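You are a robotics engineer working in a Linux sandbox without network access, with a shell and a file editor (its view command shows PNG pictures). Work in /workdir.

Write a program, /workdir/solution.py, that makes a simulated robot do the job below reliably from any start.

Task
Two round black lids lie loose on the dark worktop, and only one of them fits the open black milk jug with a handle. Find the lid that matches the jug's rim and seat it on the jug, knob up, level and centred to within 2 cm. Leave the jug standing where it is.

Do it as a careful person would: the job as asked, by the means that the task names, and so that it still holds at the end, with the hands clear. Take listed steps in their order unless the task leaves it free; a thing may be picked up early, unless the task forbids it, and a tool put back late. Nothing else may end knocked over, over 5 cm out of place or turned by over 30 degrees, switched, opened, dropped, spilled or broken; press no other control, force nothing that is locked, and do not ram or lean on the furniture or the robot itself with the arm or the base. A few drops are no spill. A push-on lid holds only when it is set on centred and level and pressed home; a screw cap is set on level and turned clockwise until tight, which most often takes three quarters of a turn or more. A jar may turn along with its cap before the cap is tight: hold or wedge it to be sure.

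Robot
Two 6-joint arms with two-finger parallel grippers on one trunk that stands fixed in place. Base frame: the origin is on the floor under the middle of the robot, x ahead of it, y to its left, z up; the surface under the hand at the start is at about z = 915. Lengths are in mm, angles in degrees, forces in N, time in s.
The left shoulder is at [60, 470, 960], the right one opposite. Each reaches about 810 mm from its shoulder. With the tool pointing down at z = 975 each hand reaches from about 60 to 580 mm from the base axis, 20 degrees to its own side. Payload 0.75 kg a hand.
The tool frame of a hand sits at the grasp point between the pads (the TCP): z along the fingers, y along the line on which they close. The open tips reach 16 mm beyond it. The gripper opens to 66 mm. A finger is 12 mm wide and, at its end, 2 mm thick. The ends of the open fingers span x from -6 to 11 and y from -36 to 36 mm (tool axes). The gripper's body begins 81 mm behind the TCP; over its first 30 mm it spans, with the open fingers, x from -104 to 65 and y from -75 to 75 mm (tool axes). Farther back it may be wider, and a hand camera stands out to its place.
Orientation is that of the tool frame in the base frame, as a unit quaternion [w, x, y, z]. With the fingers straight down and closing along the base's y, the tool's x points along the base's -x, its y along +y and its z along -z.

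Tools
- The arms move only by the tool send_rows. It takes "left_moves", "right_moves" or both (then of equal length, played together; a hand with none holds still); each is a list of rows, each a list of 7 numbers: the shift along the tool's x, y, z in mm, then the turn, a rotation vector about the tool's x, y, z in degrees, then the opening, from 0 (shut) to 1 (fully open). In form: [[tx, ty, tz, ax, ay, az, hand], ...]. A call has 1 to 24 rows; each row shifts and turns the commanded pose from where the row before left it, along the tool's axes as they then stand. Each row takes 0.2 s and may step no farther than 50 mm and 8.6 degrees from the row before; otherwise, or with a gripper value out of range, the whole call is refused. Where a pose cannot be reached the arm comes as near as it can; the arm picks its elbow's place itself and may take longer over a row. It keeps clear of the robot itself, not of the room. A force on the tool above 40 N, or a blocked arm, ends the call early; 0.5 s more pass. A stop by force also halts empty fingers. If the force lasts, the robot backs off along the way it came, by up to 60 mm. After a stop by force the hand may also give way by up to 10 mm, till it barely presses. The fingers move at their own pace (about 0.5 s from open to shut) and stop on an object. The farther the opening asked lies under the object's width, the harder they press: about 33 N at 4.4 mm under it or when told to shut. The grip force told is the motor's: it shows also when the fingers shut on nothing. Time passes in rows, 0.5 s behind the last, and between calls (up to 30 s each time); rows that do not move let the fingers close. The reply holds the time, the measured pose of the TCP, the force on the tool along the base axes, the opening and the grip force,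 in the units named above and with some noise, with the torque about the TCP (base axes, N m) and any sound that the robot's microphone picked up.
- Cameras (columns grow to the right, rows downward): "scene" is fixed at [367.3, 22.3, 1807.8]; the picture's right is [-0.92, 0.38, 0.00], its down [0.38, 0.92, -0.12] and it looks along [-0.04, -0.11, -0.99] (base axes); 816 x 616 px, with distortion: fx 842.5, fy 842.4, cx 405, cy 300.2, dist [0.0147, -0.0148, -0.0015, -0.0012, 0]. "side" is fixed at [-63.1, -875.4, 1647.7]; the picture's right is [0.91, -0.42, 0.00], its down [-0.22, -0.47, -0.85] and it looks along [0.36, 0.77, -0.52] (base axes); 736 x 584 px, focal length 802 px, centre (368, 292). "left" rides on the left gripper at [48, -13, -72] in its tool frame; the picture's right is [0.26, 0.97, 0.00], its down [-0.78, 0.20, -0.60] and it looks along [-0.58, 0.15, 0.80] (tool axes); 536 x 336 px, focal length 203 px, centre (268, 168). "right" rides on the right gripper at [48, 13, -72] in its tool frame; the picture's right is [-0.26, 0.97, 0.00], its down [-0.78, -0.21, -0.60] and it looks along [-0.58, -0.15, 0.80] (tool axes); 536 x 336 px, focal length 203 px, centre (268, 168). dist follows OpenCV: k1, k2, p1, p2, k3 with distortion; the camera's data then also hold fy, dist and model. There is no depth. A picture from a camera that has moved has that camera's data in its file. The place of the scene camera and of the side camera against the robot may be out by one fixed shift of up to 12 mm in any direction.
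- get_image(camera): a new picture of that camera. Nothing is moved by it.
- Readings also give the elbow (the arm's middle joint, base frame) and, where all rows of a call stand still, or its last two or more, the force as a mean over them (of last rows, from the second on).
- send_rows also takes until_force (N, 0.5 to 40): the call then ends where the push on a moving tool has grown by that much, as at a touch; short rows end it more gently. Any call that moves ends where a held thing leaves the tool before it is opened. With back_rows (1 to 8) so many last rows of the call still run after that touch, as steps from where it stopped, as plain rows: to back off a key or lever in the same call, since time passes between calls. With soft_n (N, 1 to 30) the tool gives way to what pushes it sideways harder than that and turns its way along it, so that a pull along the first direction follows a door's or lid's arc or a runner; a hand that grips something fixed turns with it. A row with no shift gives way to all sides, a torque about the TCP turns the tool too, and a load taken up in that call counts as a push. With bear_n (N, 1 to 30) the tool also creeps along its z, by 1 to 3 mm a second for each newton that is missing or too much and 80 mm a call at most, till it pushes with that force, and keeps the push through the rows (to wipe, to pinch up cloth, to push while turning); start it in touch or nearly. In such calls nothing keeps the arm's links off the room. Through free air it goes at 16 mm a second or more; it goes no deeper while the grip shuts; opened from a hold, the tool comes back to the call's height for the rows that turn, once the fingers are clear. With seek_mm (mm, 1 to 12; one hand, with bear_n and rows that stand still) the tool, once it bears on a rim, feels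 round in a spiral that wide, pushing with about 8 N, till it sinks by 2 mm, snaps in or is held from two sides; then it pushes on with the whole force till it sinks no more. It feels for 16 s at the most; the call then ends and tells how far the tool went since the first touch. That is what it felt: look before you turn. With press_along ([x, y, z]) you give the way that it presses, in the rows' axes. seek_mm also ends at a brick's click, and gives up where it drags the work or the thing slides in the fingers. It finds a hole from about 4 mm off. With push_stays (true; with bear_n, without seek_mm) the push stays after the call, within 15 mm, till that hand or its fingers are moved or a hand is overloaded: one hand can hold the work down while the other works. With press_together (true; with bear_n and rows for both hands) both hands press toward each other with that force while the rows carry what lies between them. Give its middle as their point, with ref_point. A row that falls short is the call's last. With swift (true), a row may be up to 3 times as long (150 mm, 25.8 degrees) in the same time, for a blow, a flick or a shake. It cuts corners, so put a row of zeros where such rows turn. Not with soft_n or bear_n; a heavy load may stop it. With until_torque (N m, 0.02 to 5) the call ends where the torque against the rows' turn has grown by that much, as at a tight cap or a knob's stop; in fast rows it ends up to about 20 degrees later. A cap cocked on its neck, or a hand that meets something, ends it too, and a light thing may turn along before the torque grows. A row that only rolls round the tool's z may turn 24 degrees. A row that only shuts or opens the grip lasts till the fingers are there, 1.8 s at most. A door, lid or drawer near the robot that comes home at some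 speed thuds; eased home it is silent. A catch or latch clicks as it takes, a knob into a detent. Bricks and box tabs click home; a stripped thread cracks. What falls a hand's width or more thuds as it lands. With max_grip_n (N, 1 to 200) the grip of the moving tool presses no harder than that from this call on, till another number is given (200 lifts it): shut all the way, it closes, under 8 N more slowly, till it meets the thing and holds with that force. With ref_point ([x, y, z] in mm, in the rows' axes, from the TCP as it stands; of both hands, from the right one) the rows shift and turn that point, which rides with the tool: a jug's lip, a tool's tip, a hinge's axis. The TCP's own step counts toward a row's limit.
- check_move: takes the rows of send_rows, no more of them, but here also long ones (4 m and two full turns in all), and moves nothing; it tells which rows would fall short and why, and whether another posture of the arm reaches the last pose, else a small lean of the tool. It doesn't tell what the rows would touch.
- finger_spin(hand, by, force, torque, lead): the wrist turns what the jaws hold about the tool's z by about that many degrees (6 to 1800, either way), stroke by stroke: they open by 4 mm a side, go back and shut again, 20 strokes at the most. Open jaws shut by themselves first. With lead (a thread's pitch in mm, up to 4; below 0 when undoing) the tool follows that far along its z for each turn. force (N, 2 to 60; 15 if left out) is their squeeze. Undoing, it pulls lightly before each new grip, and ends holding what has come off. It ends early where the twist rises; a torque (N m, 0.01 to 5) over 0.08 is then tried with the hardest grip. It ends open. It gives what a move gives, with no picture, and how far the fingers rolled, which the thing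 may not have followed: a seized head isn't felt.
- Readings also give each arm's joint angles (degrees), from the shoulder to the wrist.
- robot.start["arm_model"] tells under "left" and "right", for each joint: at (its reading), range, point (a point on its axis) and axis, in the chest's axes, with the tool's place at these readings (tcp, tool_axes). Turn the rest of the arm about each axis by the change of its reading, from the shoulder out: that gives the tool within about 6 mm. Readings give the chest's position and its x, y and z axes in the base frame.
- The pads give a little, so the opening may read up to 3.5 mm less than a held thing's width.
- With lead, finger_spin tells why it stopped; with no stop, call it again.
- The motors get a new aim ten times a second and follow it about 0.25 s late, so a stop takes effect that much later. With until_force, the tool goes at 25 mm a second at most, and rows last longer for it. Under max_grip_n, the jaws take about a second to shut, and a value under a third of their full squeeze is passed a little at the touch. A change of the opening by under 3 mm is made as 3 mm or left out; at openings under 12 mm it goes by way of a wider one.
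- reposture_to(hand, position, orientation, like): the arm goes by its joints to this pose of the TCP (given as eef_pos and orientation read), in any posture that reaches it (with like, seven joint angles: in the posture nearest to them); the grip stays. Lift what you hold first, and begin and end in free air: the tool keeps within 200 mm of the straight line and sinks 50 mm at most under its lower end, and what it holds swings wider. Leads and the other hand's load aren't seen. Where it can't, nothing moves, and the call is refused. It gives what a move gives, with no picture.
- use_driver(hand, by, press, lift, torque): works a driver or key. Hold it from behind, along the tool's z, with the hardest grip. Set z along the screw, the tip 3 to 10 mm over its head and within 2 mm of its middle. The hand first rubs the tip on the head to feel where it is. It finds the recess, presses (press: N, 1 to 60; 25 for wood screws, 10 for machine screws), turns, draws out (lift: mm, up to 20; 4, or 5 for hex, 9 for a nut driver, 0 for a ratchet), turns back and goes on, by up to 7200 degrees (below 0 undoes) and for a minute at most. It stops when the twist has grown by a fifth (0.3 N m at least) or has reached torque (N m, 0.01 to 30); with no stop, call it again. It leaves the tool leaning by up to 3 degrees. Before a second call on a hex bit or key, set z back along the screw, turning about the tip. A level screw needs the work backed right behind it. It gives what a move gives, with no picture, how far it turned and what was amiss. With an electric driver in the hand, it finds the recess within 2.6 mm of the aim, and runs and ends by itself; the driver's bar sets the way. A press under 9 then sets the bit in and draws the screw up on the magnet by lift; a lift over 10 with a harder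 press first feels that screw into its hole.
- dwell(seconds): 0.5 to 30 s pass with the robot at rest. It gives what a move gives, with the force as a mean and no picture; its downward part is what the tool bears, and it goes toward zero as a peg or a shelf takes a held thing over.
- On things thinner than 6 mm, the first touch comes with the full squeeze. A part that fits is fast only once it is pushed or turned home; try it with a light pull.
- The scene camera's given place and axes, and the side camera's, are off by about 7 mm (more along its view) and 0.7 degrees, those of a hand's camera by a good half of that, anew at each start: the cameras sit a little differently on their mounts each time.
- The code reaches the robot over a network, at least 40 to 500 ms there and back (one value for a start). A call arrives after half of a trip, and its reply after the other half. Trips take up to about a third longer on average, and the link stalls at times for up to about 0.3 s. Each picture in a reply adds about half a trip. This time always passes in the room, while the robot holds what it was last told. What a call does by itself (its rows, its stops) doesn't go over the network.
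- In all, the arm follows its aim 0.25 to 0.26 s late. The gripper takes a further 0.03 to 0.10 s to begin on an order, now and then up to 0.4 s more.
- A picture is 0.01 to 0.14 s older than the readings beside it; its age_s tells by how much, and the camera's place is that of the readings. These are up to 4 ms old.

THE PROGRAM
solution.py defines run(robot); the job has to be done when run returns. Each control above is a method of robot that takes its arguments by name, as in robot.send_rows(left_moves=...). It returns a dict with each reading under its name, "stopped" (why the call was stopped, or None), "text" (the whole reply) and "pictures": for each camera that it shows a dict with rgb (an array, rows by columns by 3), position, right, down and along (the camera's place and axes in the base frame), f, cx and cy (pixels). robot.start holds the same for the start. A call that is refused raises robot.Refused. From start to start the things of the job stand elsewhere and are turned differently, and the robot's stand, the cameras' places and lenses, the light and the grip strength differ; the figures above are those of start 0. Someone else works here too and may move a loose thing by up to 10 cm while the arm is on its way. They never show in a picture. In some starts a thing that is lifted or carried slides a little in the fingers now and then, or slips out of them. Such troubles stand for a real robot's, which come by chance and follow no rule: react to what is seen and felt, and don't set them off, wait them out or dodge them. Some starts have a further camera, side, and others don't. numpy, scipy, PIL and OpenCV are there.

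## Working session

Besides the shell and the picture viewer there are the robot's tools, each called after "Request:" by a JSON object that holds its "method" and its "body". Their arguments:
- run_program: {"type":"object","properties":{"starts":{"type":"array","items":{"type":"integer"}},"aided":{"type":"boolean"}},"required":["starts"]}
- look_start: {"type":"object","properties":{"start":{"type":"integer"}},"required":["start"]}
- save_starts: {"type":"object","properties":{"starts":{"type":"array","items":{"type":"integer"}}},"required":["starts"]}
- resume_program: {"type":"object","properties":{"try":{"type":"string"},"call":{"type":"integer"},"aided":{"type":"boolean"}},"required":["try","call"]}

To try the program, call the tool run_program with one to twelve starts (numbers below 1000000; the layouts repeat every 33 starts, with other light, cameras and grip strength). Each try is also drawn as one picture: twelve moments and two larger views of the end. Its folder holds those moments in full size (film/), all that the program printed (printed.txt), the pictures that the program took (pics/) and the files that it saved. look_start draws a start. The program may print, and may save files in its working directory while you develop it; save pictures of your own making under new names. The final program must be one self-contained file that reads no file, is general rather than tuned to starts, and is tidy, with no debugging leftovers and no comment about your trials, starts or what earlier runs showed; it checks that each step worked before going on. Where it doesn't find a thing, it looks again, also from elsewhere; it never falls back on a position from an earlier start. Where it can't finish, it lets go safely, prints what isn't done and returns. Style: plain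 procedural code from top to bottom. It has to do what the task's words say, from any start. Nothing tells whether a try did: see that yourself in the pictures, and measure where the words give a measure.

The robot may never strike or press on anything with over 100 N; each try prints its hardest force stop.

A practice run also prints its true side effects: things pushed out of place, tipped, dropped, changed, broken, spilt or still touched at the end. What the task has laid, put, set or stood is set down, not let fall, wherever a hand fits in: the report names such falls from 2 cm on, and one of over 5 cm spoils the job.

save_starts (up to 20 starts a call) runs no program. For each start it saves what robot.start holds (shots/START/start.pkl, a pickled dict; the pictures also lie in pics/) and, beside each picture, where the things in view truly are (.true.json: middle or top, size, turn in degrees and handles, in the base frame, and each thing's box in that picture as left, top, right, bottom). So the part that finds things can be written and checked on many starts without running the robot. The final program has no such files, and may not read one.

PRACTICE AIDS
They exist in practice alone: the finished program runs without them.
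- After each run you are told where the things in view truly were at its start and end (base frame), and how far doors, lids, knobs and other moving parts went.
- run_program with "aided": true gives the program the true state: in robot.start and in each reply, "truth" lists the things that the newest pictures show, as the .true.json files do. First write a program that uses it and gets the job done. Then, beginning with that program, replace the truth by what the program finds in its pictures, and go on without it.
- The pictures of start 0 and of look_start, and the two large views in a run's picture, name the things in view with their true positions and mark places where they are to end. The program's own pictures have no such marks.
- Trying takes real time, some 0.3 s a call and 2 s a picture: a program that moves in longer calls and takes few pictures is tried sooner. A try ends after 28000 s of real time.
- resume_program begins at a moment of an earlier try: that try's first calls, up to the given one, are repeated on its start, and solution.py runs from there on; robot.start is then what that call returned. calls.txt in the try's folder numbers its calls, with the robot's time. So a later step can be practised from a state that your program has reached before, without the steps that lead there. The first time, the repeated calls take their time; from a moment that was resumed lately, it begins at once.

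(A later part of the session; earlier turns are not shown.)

Request:
{"method": "run_program", "body": {"starts": [6,10,28,3,5,9], "aided": true}}

```text
start 6: the program ran to its end; ended at 144 s after 84 calls; force stops 0; side effects: none; picture: runs/015_start6/film.png
truly, at the start (base frame, mm): frother lid middle [550.0, -125.0, 932.0], turned -23.0 degrees; frother jug middle [595.0, 126.0, 970.0], turned -21.0 degrees; frother whisk middle [576.0, 134.0, 929.0], turned to 0.0 degrees (shut 0.0, open 360.0); fridge door middle [420.0, -977.0, 1223.0], turned to -0.0 degrees (shut 0.0, open 105.0); milk bottle middle [510.0, -700.0, 902.0], turned -90.0 degrees; lemonade bottle middle [508.0, -840.0, 933.0], turned -98.0 degrees
truly, at the end (base frame, mm): frother lid middle [576.0, 135.0, 1036.0], turned 18.0 degrees; frother jug middle [595.0, 126.0, 970.0], turned -21.0 degrees
truly, parts that move: frother whisk turns from 0 (shut) to 360 (open) degrees: 0 at the start, 0 to 0 on the way, 0 at the end; fridge door turns from 0 (shut) to 105 (open) degrees: -0 at the start, -0 to -0 on the way, -0 at the end; capsule lid turns from 0 (shut) to 100 (open) degrees: -0 at the start, -0 to -0 on the way, -0 at the end; short coffee button slides from 0 (shut) to 2 (open) mm: -0 at the start, -0 to -0 on the way, -0 at the end; long coffee button slides from 0 (shut) to 2 (open) mm: -0 at the start, -0 to -0 on the way, -0 at the end; frother button slides from 0 (shut) to 2 (open) mm: -0 at the start, -0 to -0 on the way, -0 at the end; pot cupboard left door turns from 0 (shut) to 88 (open) degrees: 0 at the start, 0 to 0 on the way, 0 at the end
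survey 5 [ 580.2  135.  1025. ] [ 551.2 -124.9  915. ] False lid [550.0, -125.0, 932.0] tilt 0 jug [575.4 133.5] z 970.0 tilt 0
gauged right [  7.4 -10.4  -6.7] [2.2 1.9 0. ]
plan right t 55 cost 3.6 RELAY az 21 el 84 -> az 28 el 77
The right hand set the lid down at [525. -50.], in better reach.
survey 38 [ 580.1  135.  1025. ] [522.8 -41.7 915. ] False lid [521.0, -43.0, 932.0] tilt 0 jug [575.4 133.5] z 970.0 tilt 0
gauged left [-6.  -4.8  4.5] [-0.9 -1.   0. ]
plan left t 55 cost 0.4  az -40 el 58 -> az -9 el 66
lined up 11 calls h 4.0 miss [-0.1  1.1] tilt 0.1 0.42 0.48 slid -4
depth 78 5.4 tilt 0.8 (1036.0, 1)
depth 80 5.5 tilt 0.8 (1036.0, 0)
survey 84 [ 580.1  135.  1025. ] [ 580.5  136.2 1019. ] True lid [576.0, 135.0, 1036.0] tilt 0 jug [575.4 133.5] z 970.0 tilt 0
The lid is seated on the jug.
time 143.5 calls 84 pics 15 stops 0

start 10: the program ran to its end; ended at 94 s after 45 calls; force stops 0; side effects: none; picture: runs/015_start10/film.png
truly, at the start (base frame, mm): frother lid middle [491.0, -134.0, 932.0], turned 133.0 degrees; frother jug middle [508.0, 132.0, 970.0], turned 94.0 degrees; guava jam jar middle [452.0, -826.0, 1175.0], turned -87.0 degrees; frother whisk middle [509.0, 111.0, 929.0], turned to 0.0 degrees (shut 0.0, open 360.0); fridge door middle [370.0, -1027.0, 1223.0], turned to -0.0 degrees (shut 0.0, open 105.0); milk bottle middle [460.0, -750.0, 902.0], turned -90.0 degrees; used mug middle [573.0, 291.0, 961.0], turned 40.0 degrees; lemonade bottle middle [458.0, -890.0, 933.0], turned -98.0 degrees; dishwasher rinse button middle [398.0, 310.0, 830.0], slid to -0.0 (shut 0.0, open 2.0); dishwasher wash button middle [398.0, 360.0, 830.0], slid to -0.0 (shut 0.0, open 2.0)
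truly, at the end (base frame, mm): frother lid middle [511.0, 111.0, 1036.0], turned 165.0 degrees; frother jug middle [508.0, 132.0, 970.0], turned 94.0 degrees; blender lid middle [510.0, -360.0, 934.0], turned 0.0 degrees
truly, parts that move: frother whisk turns from 0 (shut) to 360 (open) degrees: 0 at the start, 0 to 0 on the way, -0 at the end; fridge door turns from 0 (shut) to 105 (open) degrees: -0 at the start, -0 to -0 on the way, -0 at the end; dishwasher rinse button slides from 0 (shut) to 2 (open) mm: -0 at the start, -0 to -0 on the way, -0 at the end; dishwasher wash button slides from 0 (shut) to 2 (open) mm: -0 at the start, -0 to -0 on the way, -0 at the end; frother button slides from 0 (shut) to 2 (open) mm: -0 at the start, -0 to -0 on the way, -0 at the end; capsule lid turns from 0 (shut) to 100 (open) degrees: -0 at the start, -0 to -0 on the way, -0 at the end; short coffee button slides from 0 (shut) to 2 (open) mm: -0 at the start, -0 to -0 on the way, -0 at the end; long coffee button slides from 0 (shut) to 2 (open) mm: -0 at the start, -0 to -0 on the way, -0 at the end
survey 5 [ 490.1  117.1 1025. ] [ 471.5 -127.7  915. ] False lid [491.0, -134.0, 932.0] tilt 0 jug [509.5 111.1] z 970.0 tilt 0
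gauged left [23.5  1.9 -0.1] [-3.3  2.5  0. ]
plan left t 55 cost 0.4  az -58 el 37 -> az -26 el 81
lined up 4 calls h 8.5 miss [-0.9 -0.3] tilt 1.5 0.30 0.45 slid 1
depth 39 5.0 tilt 1.6 (1036.0, 0)
depth 41 5.1 tilt 1.6 (1036.0, 0)
survey 45 [ 490.1  117.1 1025. ] [ 491.7  116.2 1019. ] True lid [511.0, 111.0, 1036.0] tilt 0 jug [509.5 111.1] z 970.0 tilt 0
The lid is seated on the jug.
time 93.8 calls 45 pics 10 stops 0

start 28: the program ran to its end; ended at 501 s after 253 calls; force stops 30, the hardest at 40 N; side effects: none; picture: runs/015_start28/film.png
truly, at the start (base frame, mm): frother lid middle [511.0, -128.0, 932.0], turned -78.0 degrees; frother jug middle [475.0, 121.0, 970.0], turned -37.0 degrees; frother whisk middle [458.0, 134.0, 929.0], turned to 0.0 degrees (shut 0.0, open 360.0); fridge door middle [370.0, -977.0, 1223.0], turned to -0.0 degrees (shut 0.0, open 105.0); used mug middle [573.0, 341.0, 961.0], turned 40.0 degrees
truly, at the end (base frame, mm): frother lid middle [457.0, 134.0, 1036.0], turned -47.0 degrees; frother jug middle [474.0, 121.0, 970.0], turned -37.0 degrees; blender lid middle [510.0, -310.0, 934.0], turned 0.0 degrees
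truly, parts that move: frother whisk turns from 0 (shut) to 360 (open) degrees: 0 at the start, 0 to 0 on the way, 0 at the end; fridge door turns from 0 (shut) to 105 (open) degrees: -0 at the start, -0 to -0 on the way, -0 at the end; dishwasher wash button slides from 0 (shut) to 2 (open) mm: -0 at the start, -0 to -0 on the way, -0 at the end; frother button slides from 0 (shut) to 2 (open) mm: -0 at the start, -0 to -0 on the way, -0 at the end; capsule lid turns from 0 (shut) to 100 (open) degrees: -0 at the start, -0 to -0 on the way, -0 at the end; short coffee button slides from 0 (shut) to 2 (open) mm: -0 at the start, -0 to -0 on the way, -0 at the end; long coffee button slides from 0 (shut) to 2 (open) mm: -0 at the start, -0 to -0 on the way, -0 at the end
survey 5 [ 468.9  144.2 1025. ] [ 519.6 -117.4  915. ] False lid [511.0, -128.0, 932.0] tilt 0 jug [458.2 133.6] z 970.0 tilt 0
gauged left [-14.4 -14.2   6.4] [-2.  -2.1  0. ]
plan left t 55 cost 0.9  az -52 el 31 -> az -23 el 94
Looking again, as the jug's rim is not where it was seen.
survey 42 [ 469.   144.2 1025. ] [ 518.4 -119.6  915. ] False lid [510.0, -130.0, 932.0] tilt 0 jug [458.2 133.6] z 970.0 tilt 0
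gauged left [-15.6 -14.7   7.1] [-1.3 -2.8  0. ]
plan left t 55 cost 1.0  az -51 el 31 -> az -23 el 94
Looking again, as the left hand does not get to [ 417.  144. 1099.].
survey 120 [ 469.  144. 1025.] [ 520.8 -125.4  915. ] False lid [512.0, -136.0, 932.0] tilt 0 jug [458.2 133.6] z 970.0 tilt 0
plan left t 55 cost 1.7  az -51 el 26 -> az -23 el 94
Looking again, as the jug's rim is not where it was seen.
survey 182 [ 468.9  144.2 1025. ] [ 522.1 -127.6  915. ] False lid [513.0, -138.0, 932.0] tilt 0 jug [458.2 133.6] z 970.0 tilt 0
gauged left [-14.2 -14.4   6.8] [-1.9 -1.8  0. ]
plan left t 58 cost 2.2  az -52 el 29 -> az -23 el 96
Looking again, as the lid has left the fingers.
survey 205 [ 468.9  144.2 1025. ] [ 519.8 -125.1  915. ] False lid [511.0, -136.0, 932.0] tilt 0 jug [458.2 133.6] z 970.0 tilt 0
plan left t 55 cost 1.7  az -52 el 26 -> az -23 el 94
lined up 4 calls h 10.1 miss [ 0.6 -0.5] tilt 1.0 0.36 0.48 slid -0
depth 247 4.5 tilt 1.2 (1037.0, 1)
depth 249 5.9 tilt 0.5 (1036.0, 0)
survey 253 [ 468.9  144.2 1025. ] [ 468.4  143.7 1019. ] True lid [457.0, 134.0, 1036.0] tilt 0 jug [457.2 133.6] z 970.0 tilt 0
The lid is seated on the jug.
time 500.1 calls 253 pics 32 stops 30

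start 3: the program ran to its end; ended at 139 s after 64 calls; force stops 0; side effects: none; picture: runs/015_start3/film.png
truly, at the start (base frame, mm): frother lid middle [483.0, -35.0, 932.0], turned 10.0 degrees; frother jug middle [503.0, 147.0, 970.0], turned 87.0 degrees; frother whisk middle [502.0, 126.0, 929.0], turned to 0.0 degrees (shut 0.0, open 360.0); blender lid middle [560.0, -310.0, 934.0], turned 0.0 degrees; dishwasher rinse button middle [448.0, 360.0, 830.0], slid to -0.0 (shut 0.0, open 2.0)
truly, at the end (base frame, mm): frother lid middle [502.0, 125.0, 1036.0], turned 5.0 degrees; frother jug middle [503.0, 146.0, 970.0], turned 87.0 degrees
truly, parts that move: frother whisk turns from 0 (shut) to 360 (open) degrees: 0 at the start, 0 to 0 on the way, -0 at the end; dishwasher rinse button slides from 0 (shut) to 2 (open) mm: -0 at the start, -0 to -0 on the way, -0 at the end; capsule lid turns from 0 (shut) to 100 (open) degrees: -0 at the start, -0 to -0 on the way, -0 at the end; frother button slides from 0 (shut) to 2 (open) mm: -0 at the start, -0 to -0 on the way, -0 at the end
survey 3 [ 500.8  115.3 1025. ] [482.5 -44.8 915. ] False lid [483.0, -35.0, 932.0] tilt 0 jug [501.9 126. ] z 970.0 tilt 0
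gauged left [ 9.6 14.5 -8.4] [1.7 2.5 0. ]
plan left t 55 cost 1.1  az -1 el 38 -> az -39 el 84
Looking again, as the lid is not where it was seen.
survey 17 [ 500.9  115.3 1025. ] [537.6 -98.7 915. ] False lid [539.0, -89.0, 932.0] tilt 0 jug [501.9 126. ] z 970.0 tilt 0
plan left t 55 cost 2.2  az -34 el 25 -> az -39 el 84
lined up 23 calls h 10.2 miss [-0.2 -0.3] tilt 1.3 0.40 0.59 slid 1
depth 58 4.0 tilt 0.3 (1037.0, 1)
depth 60 4.6 tilt 0.9 (1036.0, 0)
survey 64 [ 500.9  115.3 1025. ] [ 501.   114.8 1019. ] True lid [502.0, 125.0, 1036.0] tilt 0 jug [501.9 125. ] z 970.0 tilt 0
The lid is seated on the jug.
time 137.8 calls 64 pics 15 stops 0

start 5: the program ran to its end; ended at 83 s after 50 calls; force stops 0; side effects: none; picture: runs/015_start5/film.png
truly, at the start (base frame, mm): frother lid middle [518.0, -177.0, 932.0], turned 15.0 degrees; frother jug middle [524.0, 71.0, 970.0], turned -135.0 degrees; frother whisk middle [539.0, 86.0, 929.0], turned to 0.0 degrees (shut 0.0, open 360.0); blender lid middle [560.0, -360.0, 934.0], turned 0.0 degrees; dishwasher rinse button middle [448.0, 310.0, 830.0], slid to -0.0 (shut 0.0, open 2.0); capsule lid middle [728.0, -200.0, 1147.0], turned to -0.0 degrees (shut 0.0, open 100.0); used mug middle [623.0, 291.0, 961.0], turned 40.0 degrees
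truly, at the end (base frame, mm): frother lid middle [538.0, 88.0, 1036.0], turned 57.0 degrees; frother jug middle [524.0, 71.0, 970.0], turned -135.0 degrees
truly, parts that move: frother whisk turns from 0 (shut) to 360 (open) degrees: 0 at the start, 0 to 0 on the way, -0 at the end; dishwasher rinse button slides from 0 (shut) to 2 (open) mm: -0 at the start, -0 to -0 on the way, -0 at the end; capsule lid turns from 0 (shut) to 100 (open) degrees: -0 at the start, -0 to -0 on the way, -0 at the end; short coffee button slides from 0 (shut) to 2 (open) mm: -0 at the start, -0 to -0 on the way, -0 at the end; long coffee button slides from 0 (shut) to 2 (open) mm: -0 at the start, -0 to -0 on the way, -0 at the end; frother button slides from 0 (shut) to 2 (open) mm: -0 at the start, -0 to -0 on the way, -0 at the end
survey 3 [ 538.6   73.2 1025. ] [ 521.6 -192.3  915. ] False lid [518.0, -177.0, 932.0] tilt 0 jug [538.8  85.8] z 970.0 tilt 0
gauged right [ 6.3 12.6 -5.4] [1.6 1.8 0. ]
plan right t 61 cost 2.8  az 8 el 96 -> az 50 el 29
lined up 17 calls h 12.2 miss [-0.3  0.4] tilt 0.9 0.33 0.46 slid 1
depth 44 3.9 tilt 0.2 (1036.0, 0)
depth 46 4.0 tilt 0.5 (1036.0, 0)
survey 50 [ 538.6   73.2 1025. ] [ 538.6   74.9 1019. ] True lid [538.0, 88.0, 1036.0] tilt 0 jug [538.8  85.8] z 970.0 tilt 0
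The lid is seated on the jug.
time 82.6 calls 50 pics 11 stops 0

start 9: the program ran to its end; ended at 73 s after 46 calls; force stops 0; side effects: none; picture: runs/015_start9/film.png
truly, at the start (base frame, mm): frother lid middle [326.0, -147.0, 932.0], turned -178.0 degrees; frother jug middle [505.0, 60.0, 970.0], turned -155.0 degrees; capsule lid middle [578.0, -200.0, 1147.0], turned to -0.0 degrees (shut 0.0, open 100.0); used mug middle [473.0, 291.0, 961.0], turned 40.0 degrees; frother whisk middle [524.0, 69.0, 929.0], turned to 0.0 degrees (shut 0.0, open 360.0); blender lid middle [410.0, -360.0, 934.0], turned 0.0 degrees; frother button middle [623.0, 55.0, 935.0], slid to -0.0 (shut 0.0, open 2.0); short coffee button middle [680.0, -174.0, 1142.0], slid to -0.0 (shut 0.0, open 2.0); capsule coffee machine middle [658.0, -200.0, 1027.0], turned -90.0 degrees
truly, at the end (base frame, mm): frother lid middle [524.0, 68.0, 1036.0], turned -117.0 degrees; frother jug middle [505.0, 60.0, 970.0], turned -155.0 degrees; blender lid middle [410.0, -360.0, 934.0], turned 0.0 degrees; used mug middle [473.0, 291.0, 961.0], turned 40.0 degrees
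truly, parts that move: capsule lid turns from 0 (shut) to 100 (open) degrees: -0 at the start, -0 to -0 on the way, -0 at the end; frother whisk turns from 0 (shut) to 360 (open) degrees: 0 at the start, 0 to 0 on the way, -0 at the end; frother button slides from 0 (shut) to 2 (open) mm: -0 at the start, -0 to -0 on the way, -0 at the end; short coffee button slides from 0 (shut) to 2 (open) mm: -0 at the start, -0 to -0 on the way, -0 at the end; pot cupboard left door turns from 0 (shut) to 88 (open) degrees: 0 at the start, 0 to 0 on the way, 0 at the end
survey 3 [ 524.6   69.8 1025. ] [ 325.6 -147.9  915. ] False lid [326.0, -147.0, 932.0] tilt 0 jug [524.   68.9] z 970.0 tilt 0
gauged left [-0.2 -4.4 -7. ] [ 2.7 -2.5  0. ]
plan left t 55 cost 2.0  az -64 el 62 -> az 1 el 56
lined up 14 calls h 3.5 miss [0.3 0.8] tilt 0.9 0.39 0.47 slid -7
depth 40 3.9 tilt 1.1 (1037.0, 1)
depth 42 4.3 tilt 0.9 (1036.0, 0)
survey 46 [ 524.6   69.8 1025. ] [ 524.9   68.4 1019. ] True lid [524.0, 68.0, 1036.0] tilt 0 jug [524.   68.9] z 970.0 tilt 0
The lid is seated on the jug.
time 72.8 calls 46 pics 11 stops 0
```

```bash
cd /workdir; grep -v '^      #' runs/015_start28/log.txt | sed -e 's/^ *//' | cut -c1-140 | grep -v '^STOPPED' | head -90
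```

```text
mount [3.4 2.5 0. ]
mount [ 1.3 -2.5 -0.3]
survey 5 [ 468.9  144.2 1025. ] [ 519.6 -117.4  915. ] False lid [511.0, -128.0, 932.0] tilt 0 jug [458.2 133.6] z 970.0 tilt 0
plan left t 55 cost 1.1  az -52 el 29 -> az -23 el 93
fit 8 JUG [ 457.5  127.2 1034.8] d [-11.4 -16.9   9.8] ax [-2.1  2. ] 0.54 lid [511.0, -128.0, 932.0] tilt 0 jug [458.2 133.6] z 970.0 tilt 
gauged left [-14.4 -14.2   6.4] [-2.  -2.1  0. ]
plan left t 55 cost 0.9  az -52 el 31 -> az -23 el 94
settle 1 calls tol 5.2 [0.5 0.7 4.3] bias [-0.1  0.6  0.4  0.1 -0.6  0.2]
fit 13 LID [ 507.8 -138.5  925.5] d [ 2.6 -7.   4. ] ax [-3.1  2.2] 0.53 lid [511.0, -128.0, 932.0] tilt 0 jug [458.2 133.6] z 970.0 tilt 0
settle 1 calls tol 3.0 [ 0.7  2.5 -3.7] bias [-0.2  0.6 -0.6 -0.1  0.  -0.2]
fit 15 LID [ 505.  -135.5  924.6] d [-2.8  3.  -0.9] ax [-2.7  2.4] 0.47 lid [511.0, -128.0, 932.0] tilt 0 jug [458.2 133.6] z 970.0 tilt 0
settle 1 calls tol 1.5 [-0.5 -1.1  2.2] bias [-0.2  0.2  0.2 -0.1 -0.7 -0.2]
fit 17 LID [ 505.4 -135.2  923.2] d [ 0.4  0.4 -1.4] ax [-2.5  2.1] 0.44 lid [511.0, -128.0, 932.0] tilt 0 jug [458.2 133.6] z 970.0 tilt 0
settle 2 calls tol 1.5 [-1.2 -0.6 -0.2] bias [ 0.1  0.2  0.5  0.2 -0.5 -0. ]
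picked 20 gap 20.5 held [20.3  0.  19.4]
settle 3 calls tol 4.0 [-1.   4.3  3.1] bias [-0.1  1.  -0.4  0.3  0.3  0.3]
fit 25 LID [ 422.8  146.5 1067.3] ax [-2.1  2.2] 0.40 lid [430.0, 157.0, 1078.0] tilt 1 jug [458.2 133.6] z 970.0 tilt 0
held [26.1 -0.1 23. ] slid -6.7 swung 0.6
fit 25 JUG [ 454.5  130.  1031.4] d [0. 0. 0.] ax [-2.1  2. ] 0.00 lid [430.0, 157.0, 1078.0] tilt 1 jug [458.2 133.6] z 970.0 tilt 0
settle 2 calls tol 4.0 [-0.5 -0.  -0.7] bias [ 0.2  1.  -0.9  0.2 -0.2  0.4]
fit 28 LID [ 445.9  132.4 1048.2] ax [-1.4  1.3] 0.43 lid [453.0, 142.0, 1059.0] tilt 1 jug [458.2 133.6] z 970.0 tilt 0
held [26.1 -0.5 23.3] slid -6.9 swung 0.5
fit 28 JUG [ 450.2  128.5 1033.1] d [-4.3 -1.5  1.6] ax [-2.5  0.3] 0.11 lid [453.0, 142.0, 1059.0] tilt 1 jug [458.2 133.6] z 970.0 tilt 0
settle 1 calls tol 15.0 [ 4.9  1.1 -0.8] bias [-0.1  0.3 -0.4  0.5  0.1 -0. ]
settle 2 calls tol 4.0 [1.1 0.3 2.5] bias [-0.2  0.6  0.1  0.3 -0.2 -0.2]
survey 42 [ 469.   144.2 1025. ] [ 518.4 -119.6  915. ] False lid [510.0, -130.0, 932.0] tilt 0 jug [458.2 133.6] z 970.0 tilt 0
plan left t 55 cost 1.0  az -52 el 31 -> az -23 el 94
fit 45 JUG [ 456.7  128.  1035.7] d [-12.3 -16.2  10.7] ax [-2.8  1.2] 0.55 lid [510.0, -130.0, 932.0] tilt 0 jug [458.2 133.6] z 970.0 tilt
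gauged left [-15.6 -14.7   7.1] [-1.3 -2.8  0. ]
plan left t 55 cost 1.0  az -51 el 31 -> az -23 el 94
settle 2 calls tol 5.2 [-2.5 -3.  -2.1] bias [ 0.4  1.6 -3.   0.6  2.   0.2]
fit 51 LID [ 506.4 -142.4  925.6] d [ 3.6 -8.1  3.5] ax [-3.2  3.1] 0.52 lid [510.0, -130.0, 932.0] tilt 0 jug [458.2 133.6] z 970.0 tilt 0
settle 10 calls tol 3.0 [ 1.6 -3.  -2. ] bias [ 0.3  1.7 -3.   0.5  2.  -0.1]
fit 62 LID [ 503.3 -137.6  924.8] d [-3.1  4.8 -0.8] ax [-2.7  2.1] 0.42 lid [510.0, -130.0, 932.0] tilt 0 jug [458.2 133.6] z 970.0 tilt 0
settle 1 calls tol 1.5 [ 0.5 -0.2  0.9] bias [ 0.2  2.5 -3.   0.4  2.   0.3]
fit 64 LID [ 504.  -137.3  923.6] d [ 0.7  0.3 -1.2] ax [-2.5  2.1] 0.43 lid [510.0, -130.0, 932.0] tilt 0 jug [458.2 133.6] z 970.0 tilt 0
settle 12 calls tol 1.5 [ 2.4 -3.2 -2.7] bias [-0.   2.4 -3.   0.5  2.   0. ]
picked 77 gap 20.2 held [21.2 -0.  13.4]
settle 6 calls tol 15.0 [ -4.6   5.3 -14.4] bias [ 0.2  2.5 -3.   0.4  2.   0.3]
settle 11 calls tol 4.0 [ 1.3 -2.1 -0.4] bias [ 0.2  2.2 -3.   0.6  2.   0.3]
survey 120 [ 469.  144. 1025.] [ 520.8 -125.4  915. ] False lid [512.0, -136.0, 932.0] tilt 0 jug [458.2 133.6] z 970.0 tilt 0
plan left t 55 cost 1.7  az -51 el 26 -> az -23 el 94
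settle 7 calls tol 5.2 [ 0.2 -2.9 -4. ] bias [ 0.4  1.5 -3.   0.9  2.   0.5]
fit 129 LID [ 504.8 -147.4  926. ] d [-0.4 -7.3  3.9] ax [-1.2  2.5] 0.46 lid [512.0, -136.0, 932.0] tilt 0 jug [458.2 133.6] z 970.0 tilt 0
settle 1 calls tol 3.0 [-0.9 -0.4  3.9] bias [ 0.3  2.5 -3.   0.1  2.   0.1]
fit 131 LID [ 506.5 -142.8  924.9] d [ 1.7  4.6 -1.1] ax [-2.5  2.2] 0.47 lid [512.0, -136.0, 932.0] tilt 0 jug [458.2 133.6] z 970.0 tilt 0
settle 11 calls tol 1.5 [ 0.3 -0.3 -1.7] bias [-0.1  0.1  0.4  0.1 -0.2  0. ]
fit 143 LID [ 506.9 -143.   923.3] d [ 0.5 -0.2 -1.6] ax [-2.6  2.1] 0.47 lid [512.0, -136.0, 932.0] tilt 0 jug [458.2 133.6] z 970.0 tilt 0
settle 3 calls tol 1.5 [ 0.2 -0.2 -2.4] bias [-0.1  0.   0.2 -0.4  1.3  0.1]
picked 147 gap 20.5 held [18.9 -0.  17.8]
settle 5 calls tol 4.0 [-0.4  1.7 -1.1] bias [-0.5  0.8 -1.2 -0.4  0.   0.1]
fit 156 LID [ 420.8  144.4 1061.3] ax [-0.7 -0.2] 0.41 lid [428.0, 154.0, 1072.0] tilt 2 jug [458.2 133.6] z 970.0 tilt 0
held [28.8 -0.2 23. ] slid -11.2 swung 1.9
fit 156 JUG [ 453.4  129.3 1032.1] d [0. 0. 0.] ax [-2.8  1.2] 0.00 lid [428.0, 154.0, 1072.0] tilt 2 jug [458.2 133.6] z 970.0 tilt 0
settle 2 calls tol 4.0 [ 0.8 -0.7  0.8] bias [-0.1  0.7 -1.2 -0.2  0.3  0.4]
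fit 159 LID [ 444.7  131.9 1048.5] ax [-0.9  0.8] 0.39 lid [452.0, 142.0, 1060.0] tilt 1 jug [458.2 133.6] z 970.0 tilt 0
held [28.8 -0.3 22.6] slid -10.9 swung 1.8
fit 159 JUG [ 453.4  129.3 1032.1] d [0. 0. 0.] ax [-2.8  1.2] 0.00 lid [452.0, 142.0, 1060.0] tilt 1 jug [458.2 133.6] z 970.0 tilt 0
settle 1 calls tol 15.0 [1.2 1.9 0.8] bias [-0.2  1.4 -2.8 -0.   1.4  0.3]
settle 2 calls tol 4.0 [ 1.2 -2.3 -4.3] bias [-0.2 -0.1 -0.1 -0.3  0.   0.1]
survey 182 [ 468.9  144.2 1025. ] [ 522.1 -127.6  915. ] False lid [513.0, -138.0, 932.0] tilt 0 jug [458.2 133.6] z 970.0 tilt 0
plan left t 58 cost 2.1  az -51 el 29 -> az -23 el 97
fit 185 JUG [ 457.2  127.3 1034.9] d [-11.8 -16.9   9.9] ax [-1.8  1.9] 0.53 lid [513.0, -138.0, 932.0] tilt 0 jug [458.2 133.6] z 970.0 til
gauged left [-14.2 -14.4   6.8] [-1.9 -1.8  0. ]
plan left t 58 cost 2.2  az -52 el 29 -> az -23 el 96
settle 2 calls tol 5.2 [ 0.3 -2.2  0.4] bias [-0.1  0.   0.5 -0.2  0.  -0.1]
fit 191 LID [ 508.1 -147.2  927.3] d [ 0.2 -5.3  5.5] ax [-2.6  2.5] 0.51 lid [513.0, -138.0, 932.0] tilt 0 jug [458.2 133.6] z 970.0 tilt 0
settle 1 calls tol 3.0 [ 1.5  1.4 -2.8] bias [-0.2 -0.3  0.4  0.1  0.1  0.1]
fit 193 LID [ 507.3 -146.   924.7] d [-0.8  1.2 -2.6] ax [-2.6  2.2] 0.41 lid [513.0, -138.0, 932.0] tilt 0 jug [458.2 133.6] z 970.0 tilt 0
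settle 1 calls tol 1.5 [-0.8 -1.   2.6] bias [-0.  -0.6  0.8  0.3 -0.3 -0.1]
fit 195 LID [ 507.8 -145.5  923.3] d [ 0.5  0.5 -1.4] ax [-2.5  2. ] 0.41 lid [513.0, -138.0, 932.0] tilt 0 jug [458.2 133.6] z 970.0 tilt 0
settle 2 calls tol 1.5 [ 0.9 -0.6 -2.4] bias [ 0.1 -0.9  1.4  0.2  0.3  0.1]
picked 198 gap 20.5 held [20.2 -0.  16. ]
survey 205 [ 468.9  144.2 1025. ] [ 519.8 -125.1  915. ] False lid [511.0, -136.0, 932.0] tilt 0 jug [458.2 133.6] z 970.0 tilt 0
plan left t 55 cost 1.7  az -52 el 26 -> az -23 el 94
settle 2 calls tol 5.2 [-1.2  4.2 -4. ] bias [-0.3  1.1 -1.5 -0.5  0.8  0.1]
fit 209 LID [ 506.7 -145.1  926.6] d [ 1.1 -5.7  4.7] ax [-2.9  2.8] 0.54 lid [511.0, -136.0, 932.0] tilt 0 jug [458.2 133.6] z 970.0 tilt 0
settle 1 calls tol 3.0 [-0.4 -0.2  2.3] bias [-0.2  0.9 -0.8 -0.1 -0.3  0.3]
fit 211 LID [ 505.7 -144.   924.4] d [-1.   1.2 -2.2] ax [-2.4  2.5] 0.45 lid [511.0, -136.0, 932.0] tilt 0 jug [458.2 133.6] z 970.0 tilt 0
settle 3 calls tol 1.5 [-0.5 -1.1 -2.2] bias [ 0.3  0.2  0.5  0.3 -0.5  0.3]
fit 215 LID [ 505.7 -142.8  923.1] d [-0.   1.1 -1.3] ax [-2.5  2. ] 0.44 lid [511.0, -136.0, 932.0] tilt 0 jug [458.2 133.6] z 970.0 tilt 0
settle 12 calls tol 1.5 [ 1.4 -0.   1.6] bias [-0.3  0.7  0.5 -0.3 -0.1  0.1]
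picked 228 gap 20.5 held [22.5 -0.  19.3]
settle 4 calls tol 4.0 [-1.8 -0.4 -1.1] bias [-0.1  0.7 -0.  -0.5  0.4  0.1]
fit 241 LID [ 420.5  142.1 1067.8] ax [-1.6  2.1] 0.37 lid [428.0, 152.0, 1079.0] tilt 1 jug [458.2 133.6] z 970.0 tilt 0
held [23.  -0.6 19.6] slid -0.5 swung 0.1
fit 241 JUG [ 451.7  122.1 1030.9] d [-3.  -7.7 -0.9] ax [-1.7  1.1] 0.48 lid [428.0, 152.0, 1079.0] tilt 1 jug [458.2 133.6] z 970.0 tilt 0
settle 3 calls tol 0.7 [ 0.6  0.2 -1.8] bias [-0.2  0.3 -0.7 -0.2  0.5  0.5]
fit 245 LID [ 450.   124.3 1040.1] ax [-1.4  2. ] 0.36 lid [458.0, 135.0, 1052.0] tilt 1 jug [458.2 133.6] z 970.0 tilt 0
held [22.7 -0.4 19.3] slid -0.1 swung 0.2
```

```bash
cd /workdir; grep -E '^      #|STOPPED' runs/015_start28/log.txt | sed -e 's/^ *//' | awk '{n=substr($1,2)+0} /^#/{keep=(n>=44&&n<=102)||(n>=196&&n<=204)} keep' | sed -e 's/in row.*limit//' | cut -c1-125
```

```text
#44 t109.5 left 6 [410.9, 194.5, 1101.7] gap 66.0 F [0.7, -0.5, 8.2] q [37.9, -14.7, 0.0, 116.3, 1.9, 19.7, -1.0]
#46 t112.4 left 7 [390.6, 209.3, 1152.4] gap 66.0 F [10.5, -6.9, 2.5] q [38.0, -22.6, 0.0, 117.3, 1.7, 19.6, -0.9]
#47 t113.9 left 3 [388.8, 211.0, 1181.7] gap 66.0 F [2.2, -1.6, -9.8] q [37.9, -23.0, 0.0, 111.7, 1.8, 26.4, -1.1]
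#48 t116.7 left 10 [387.3, 20.1, 1202.9] gap 66.0 F [-8.3, 15.1, -10.8] q [55.4, 5.0, 0.0, 76.2, -6.4, 38.0, 5.7]
#49 t120.3 left 14 [448.3, -70.9, 1004.8] gap 66.0 F [-7.7, 12.9, 1.1] q [55.4, 30.7, 0.0, 75.5, -15.2, 13.9, 15.2]
#50 t121.5 left 2 [450.8, -75.7, 1008.0] gap 66.0 F [-11.6, 18.7, -2.4] q [55.3, 31.6, 0.0, 73.5, -12.1, 14.8, 12.1]
#52 t124.3 left 6 [486.7, -113.5, 977.1] gap 66.0 F [-13.9, 23.3, -1.4] q [54.6, 44.6, 0.0, 57.0, -9.1, 16.8, 9.3]
#53 t125.5 left 2 [488.2, -114.2, 974.4] gap 66.0 F [-5.5, 9.5, 3.3] q [54.6, 45.1, 0.0, 56.8, -10.3, 16.4, 10.5]
#54 t126.7 left 2 [486.4, -116.4, 975.3] gap 66.0 F [2.5, -1.7, 5.0] q [54.7, 45.1, 0.0, 56.8, -10.0, 16.0, 10.2]
#55 t128.0 left 2 [485.9, -116.7, 974.8] gap 66.0 F [-0.6, 3.3, 4.3] q [54.8, 45.1, 0.0, 56.8, -10.2, 16.0, 10.4]
#56 t129.1 left 2 [485.6, -116.9, 974.5] gap 66.0 F [-2.0, 4.3, 4.0] q [54.8, 45.2, 0.0, 56.8, -10.2, 15.9, 10.4]
#57 t130.3 left 2 [485.5, -116.9, 974.1] gap 66.0 F [-2.2, 3.0, 2.6] q [54.8, 45.2, 0.0, 56.8, -10.2, 15.9, 10.4]
#58 t131.5 left 2 [485.5, -117.0, 973.9] gap 66.0 F [-1.8, 4.1, 3.5] q [54.8, 45.2, 0.0, 56.8, -10.2, 15.9, 10.4]
#59 t132.7 left 2 [484.0, -118.1, 973.5] gap 66.0 F [-4.9, 6.7, 2.9] q [54.8, 45.2, 0.0, 56.9, -8.5, 15.7, 8.7]
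#60 t133.9 left 2 [484.1, -118.0, 973.2] gap 66.0 F [-1.9, 2.8, 3.1] q [54.8, 45.2, 0.0, 56.9, -8.5, 15.7, 8.6]
#61 t135.1 left 2 [485.4, -117.2, 973.2] gap 66.0 F [-3.6, 6.3, 2.5] q [54.8, 45.3, 0.0, 56.9, -9.8, 15.7, 9.8]
#63 t137.6 left 5 [500.0, -133.6, 961.4] gap 66.0 F [-19.9, 27.9, -0.6] q [54.6, 52.8, 0.0, 43.8, -6.5, 22.8, 6.8]
#65 t139.6 left 3 [501.4, -134.6, 948.6] gap 66.0 F [-15.9, 23.5, 2.0] q [54.5, 54.2, 0.0, 43.3, -6.5, 22.6, 6.6]
#66 t140.8 left 2 [503.0, -136.4, 948.6] gap 66.0 F [1.5, -2.5, 6.9] q [54.5, 54.6, 0.0, 42.8, -6.6, 21.9, 6.7]
#67 t142.8 left 6 [501.0, -133.8, 967.6] gap 66.0 F [20.0, -30.8, -1.4] q [54.5, 52.1, 0.0, 45.1, -6.8, 20.7, 6.7]
#68 t144.0 left 2 [500.7, -133.3, 970.0] gap 66.0 F [8.6, -13.2, -5.7] q [54.5, 51.8, 0.0, 45.2, -6.6, 21.0, 6.5]
#69 t145.8 left 5 [503.1, -133.5, 948.8] gap 66.0 F [-16.7, 25.7, 0.4] q [54.4, 53.9, 0.0, 44.3, -7.5, 21.1, 7.6]
#70 t147.0 left 2 [502.3, -135.1, 948.5] gap 66.0 F [-5.3, 7.6, 5.1] q [54.4, 54.1, 0.0, 44.1, -6.2, 21.0, 6.2]
#71 t148.2 left 2 [502.3, -135.2, 948.5] gap 66.0 F [-12.6, 17.9, 4.1] q [54.4, 54.1, 0.0, 44.1, -6.2, 20.9, 6.2]
#72 t149.5 left 2 [502.7, -135.5, 948.6] gap 66.0 F [-15.9, 25.0, 3.1] q [54.4, 54.3, 0.0, 43.8, -6.3, 20.9, 6.3]
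#73 t150.7 left 2 [502.7, -135.6, 948.6] gap 66.0 F [-15.1, 23.1, 3.1] q [54.4, 54.3, 0.0, 43.7, -6.3, 20.9, 6.3]
#74 t151.9 left 2 [502.9, -135.7, 948.7] gap 66.0 F [-14.2, 22.3, 2.4] q [54.4, 54.3, 0.0, 43.7, -6.5, 20.9, 6.5]
#75 t153.1 left 2 [502.8, -135.9, 948.7] gap 66.0 F [-13.0, 20.7, 3.4] q [54.4, 54.4, 0.0, 43.6, -6.5, 20.9, 6.5]
#76 t154.3 left 2 [502.7, -136.3, 948.6] gap 66.0 F [-1.9, 3.6, 5.5] q [54.7, 54.4, 0.0, 43.5, -9.0, 21.0, 9.2]
#77 t156.1 left 2 [502.2, -136.5, 948.7] gap 20.2 F [-14.3, 24.0, 2.2] q [54.7, 54.4, 0.0, 43.5, -8.7, 21.2, 8.9]
#78 t160.4 left 18 [482.3, -111.2, 1129.2] gap 20.2 F [17.7, -28.1, 4.7] q [54.9, 36.4, 0.0, 50.7, -10.5, 18.3, 10.8]
#79 t162.4 left 6 [472.4, -96.3, 1185.5] gap 20.2 F [17.0, -27.7, 8.2] q [55.0, 31.2, 0.0, 51.9, -12.0, 17.7, 12.3]
#80 t166.0 left 14 [406.7, 147.9, 1115.2] gap 20.2 F [8.1, -14.5, 2.7] q [53.1, -8.4, 0.0, 109.6, -54.8, 31.0, 68.4]
#81 t167.6 left 4 [412.6, 142.8, 1088.0] gap 20.2 F [-6.4, 5.9, -0.5] q [52.8, -5.2, 0.0, 109.8, -54.7, 30.8, 68.4]
#82 t168.9 left 2 [417.6, 145.1, 1089.8] gap 20.2 F [-0.6, -1.1, 6.9] q [52.5, -4.9, 0.0, 109.8, -57.5, 30.8, 69.8]
#83 t170.5 left 4 [412.6, 152.2, 1109.8] gap 20.2 F [10.9, -12.0, 1.7] q [52.5, -7.8, 0.0, 110.3, -57.7, 30.9, 70.1]
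#84 t171.9 left 3 [413.6, 156.2, 1111.2] gap 20.2 F [9.8, -13.3, 3.3] q [52.6, -8.6, 0.0, 113.0, -67.5, 29.2, 80.3]
#85 t173.5 left 4 [418.7, 149.4, 1084.3] gap 20.2 F [-4.1, 7.3, 0.4] q [52.5, -5.3, 0.0, 113.2, -68.3, 28.8, 81.0]
#86 t174.7 left 2 [417.1, 147.9, 1085.3] gap 20.2 F [-7.9, 11.4, -4.7] q [52.4, -5.3, 0.0, 111.5, -60.6, 29.7, 72.6]
#87 t175.9 left 2 [418.2, 149.2, 1083.2] gap 20.2 F [-9.3, 10.7, -5.1] q [52.3, -4.9, 0.0, 111.0, -59.2, 30.6, 70.9]
#88 t177.1 left 2 [418.6, 148.9, 1082.8] gap 20.2 F [-7.4, 7.8, -1.2] q [52.3, -4.8, 0.0, 110.9, -59.3, 30.6, 71.0]
#89 t178.3 left 2 [418.8, 148.7, 1081.8] gap 20.2 F [-7.9, 9.2, -2.6] q [52.3, -4.5, 0.0, 110.9, -59.4, 30.6, 71.2]
#90 t179.5 left 2 [418.6, 147.7, 1081.7] gap 20.2 F [-7.9, 10.6, -4.7] q [52.3, -4.5, 0.0, 110.7, -58.4, 30.6, 70.4]
#91 t180.7 left 2 [418.8, 147.5, 1082.0] gap 20.2 F [-7.2, 9.2, -4.1] q [52.3, -4.5, 0.0, 110.6, -58.4, 30.7, 70.4]
#92 t181.9 left 2 [419.0, 147.6, 1082.2] gap 20.2 F [-4.8, 5.7, -2.5] q [52.3, -4.5, 0.0, 110.5, -58.3, 30.7, 70.2]
#93 t184.1 left 7 [406.1, 165.2, 1140.4] gap 20.2 F [11.2, -10.7, 0.3] q [52.5, -12.0, 0.0, 110.8, -58.6, 31.4, 70.6]
#94 t189.2 left 21 [489.5, -97.0, 1105.0] gap 20.0 F [-19.0, 26.5, -10.3] q [54.2, 39.2, 0.0, 43.2, -8.8, 34.6, 6.7]
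#95 t190.6 left 3 [482.9, -107.1, 1091.3] gap 20.0 F [-4.8, 7.8, -0.9] q [54.7, 40.5, 0.0, 43.2, -6.1, 33.7, 5.2]
#96 t192.6 left 6 [479.7, -101.8, 1114.9] gap 20.0 F [16.3, -22.1, 3.4] q [54.7, 38.1, 0.0, 44.0, -6.6, 33.5, 5.4]
#97 t194.2 left 4 [473.6, -94.9, 1124.6] gap 20.0 F [19.2, -27.6, 7.0] q [54.8, 33.8, 0.0, 51.6, -7.7, 27.1, 6.3]
#98 t196.0 left 5 [478.2, -101.4, 1096.0] gap 20.0 F [-16.3, 24.7, -8.3] q [54.7, 36.6, 0.0, 50.8, -7.3, 27.2, 6.2]
#99 t197.6 left 4 [480.6, -106.3, 1097.7] gap 20.0 F [-18.6, 25.9, -9.7] q [54.7, 39.3, 0.0, 44.7, -5.8, 32.4, 5.3]
#100 t200.2 left 9 [504.3, -135.8, 966.0] gap 20.0 F [-12.7, 19.4, 0.8] q [54.7, 53.2, 0.0, 43.5, -10.0, 20.7, 9.8]
#101 t202.2 left 6 [503.4, -134.4, 991.6] gap 20.0 F [14.7, -22.1, -4.2] q [54.7, 50.8, 0.0, 44.4, -10.4, 20.2, 10.6]
#102 t203.4 left 2 [503.2, -135.3, 987.7] gap 20.0 F [18.3, -32.0, -1.4] q [54.7, 50.6, 0.0, 46.8, -12.5, 16.0, 12.7]
#196 t389.3 left 2 [502.1, -144.5, 959.1] gap 65.8 F [-1.1, -0.7, 6.2] q [54.8, 56.3, 0.0, 38.1, -4.8, 24.2, 4.9]
#197 t390.7 left 2 [505.1, -141.9, 948.6] gap 65.8 F [5.6, -8.0, 4.2] q [54.7, 56.4, 0.0, 40.0, -7.2, 22.0, 7.3]
#198 t392.3 left 2 [505.3, -141.7, 948.7] gap 20.5 F [11.8, -18.9, 5.9] q [54.6, 56.4, 0.0, 40.1, -7.0, 21.9, 7.0]
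#199 t394.3 left 17 [504.2, -140.0, 981.0] gap 21.6 F [-19.4, 27.5, -2.7] q [54.6, 53.6, 0.0, 40.2, -6.3, 23.0, 6.2]
STOPPED 199 left  at 40  el 28.900000000000002
#200 t396.1 left 18 [504.1, -139.7, 992.8] gap 0.0 F [5.0, -5.3, 2.5] q [54.6, 52.7, 0.0, 40.4, -6.5, 22.6, 6.4]
STOPPED 200 left  at 40  el 29.099999999999998
#201 t400.3 left 17 [489.4, -120.9, 1142.1] gap 0.0 F [12.5, -19.4, 1.9] q [54.6, 40.4, 0.0, 41.6, -6.3, 22.5, 6.5]
#202 t401.9 left 2 [490.8, -119.9, 1143.2] gap 66.0 F [21.0, -30.4, 7.8] q [54.6, 40.4, 0.0, 41.7, -7.4, 22.1, 7.7]
#203 t407.5 left 24 [228.6, 379.9, 1191.6] gap 66.0 F [7.0, -6.1, 9.5] q [29.9, -31.5, 0.0, 93.3, -1.8, 108.9, 24.2]
#204 t409.1 left 4 [160.1, 417.2, 1180.6] gap 66.0 F [6.1, -5.5, 9.4] q [26.7, -40.1, 0.0, 99.6, 0.8, 119.9, 26.9]
```

```bash
cd /workdir; python3 dev/show.py 1 015_start28:25,28,156,159,241,245
```

```text
(no output)
```

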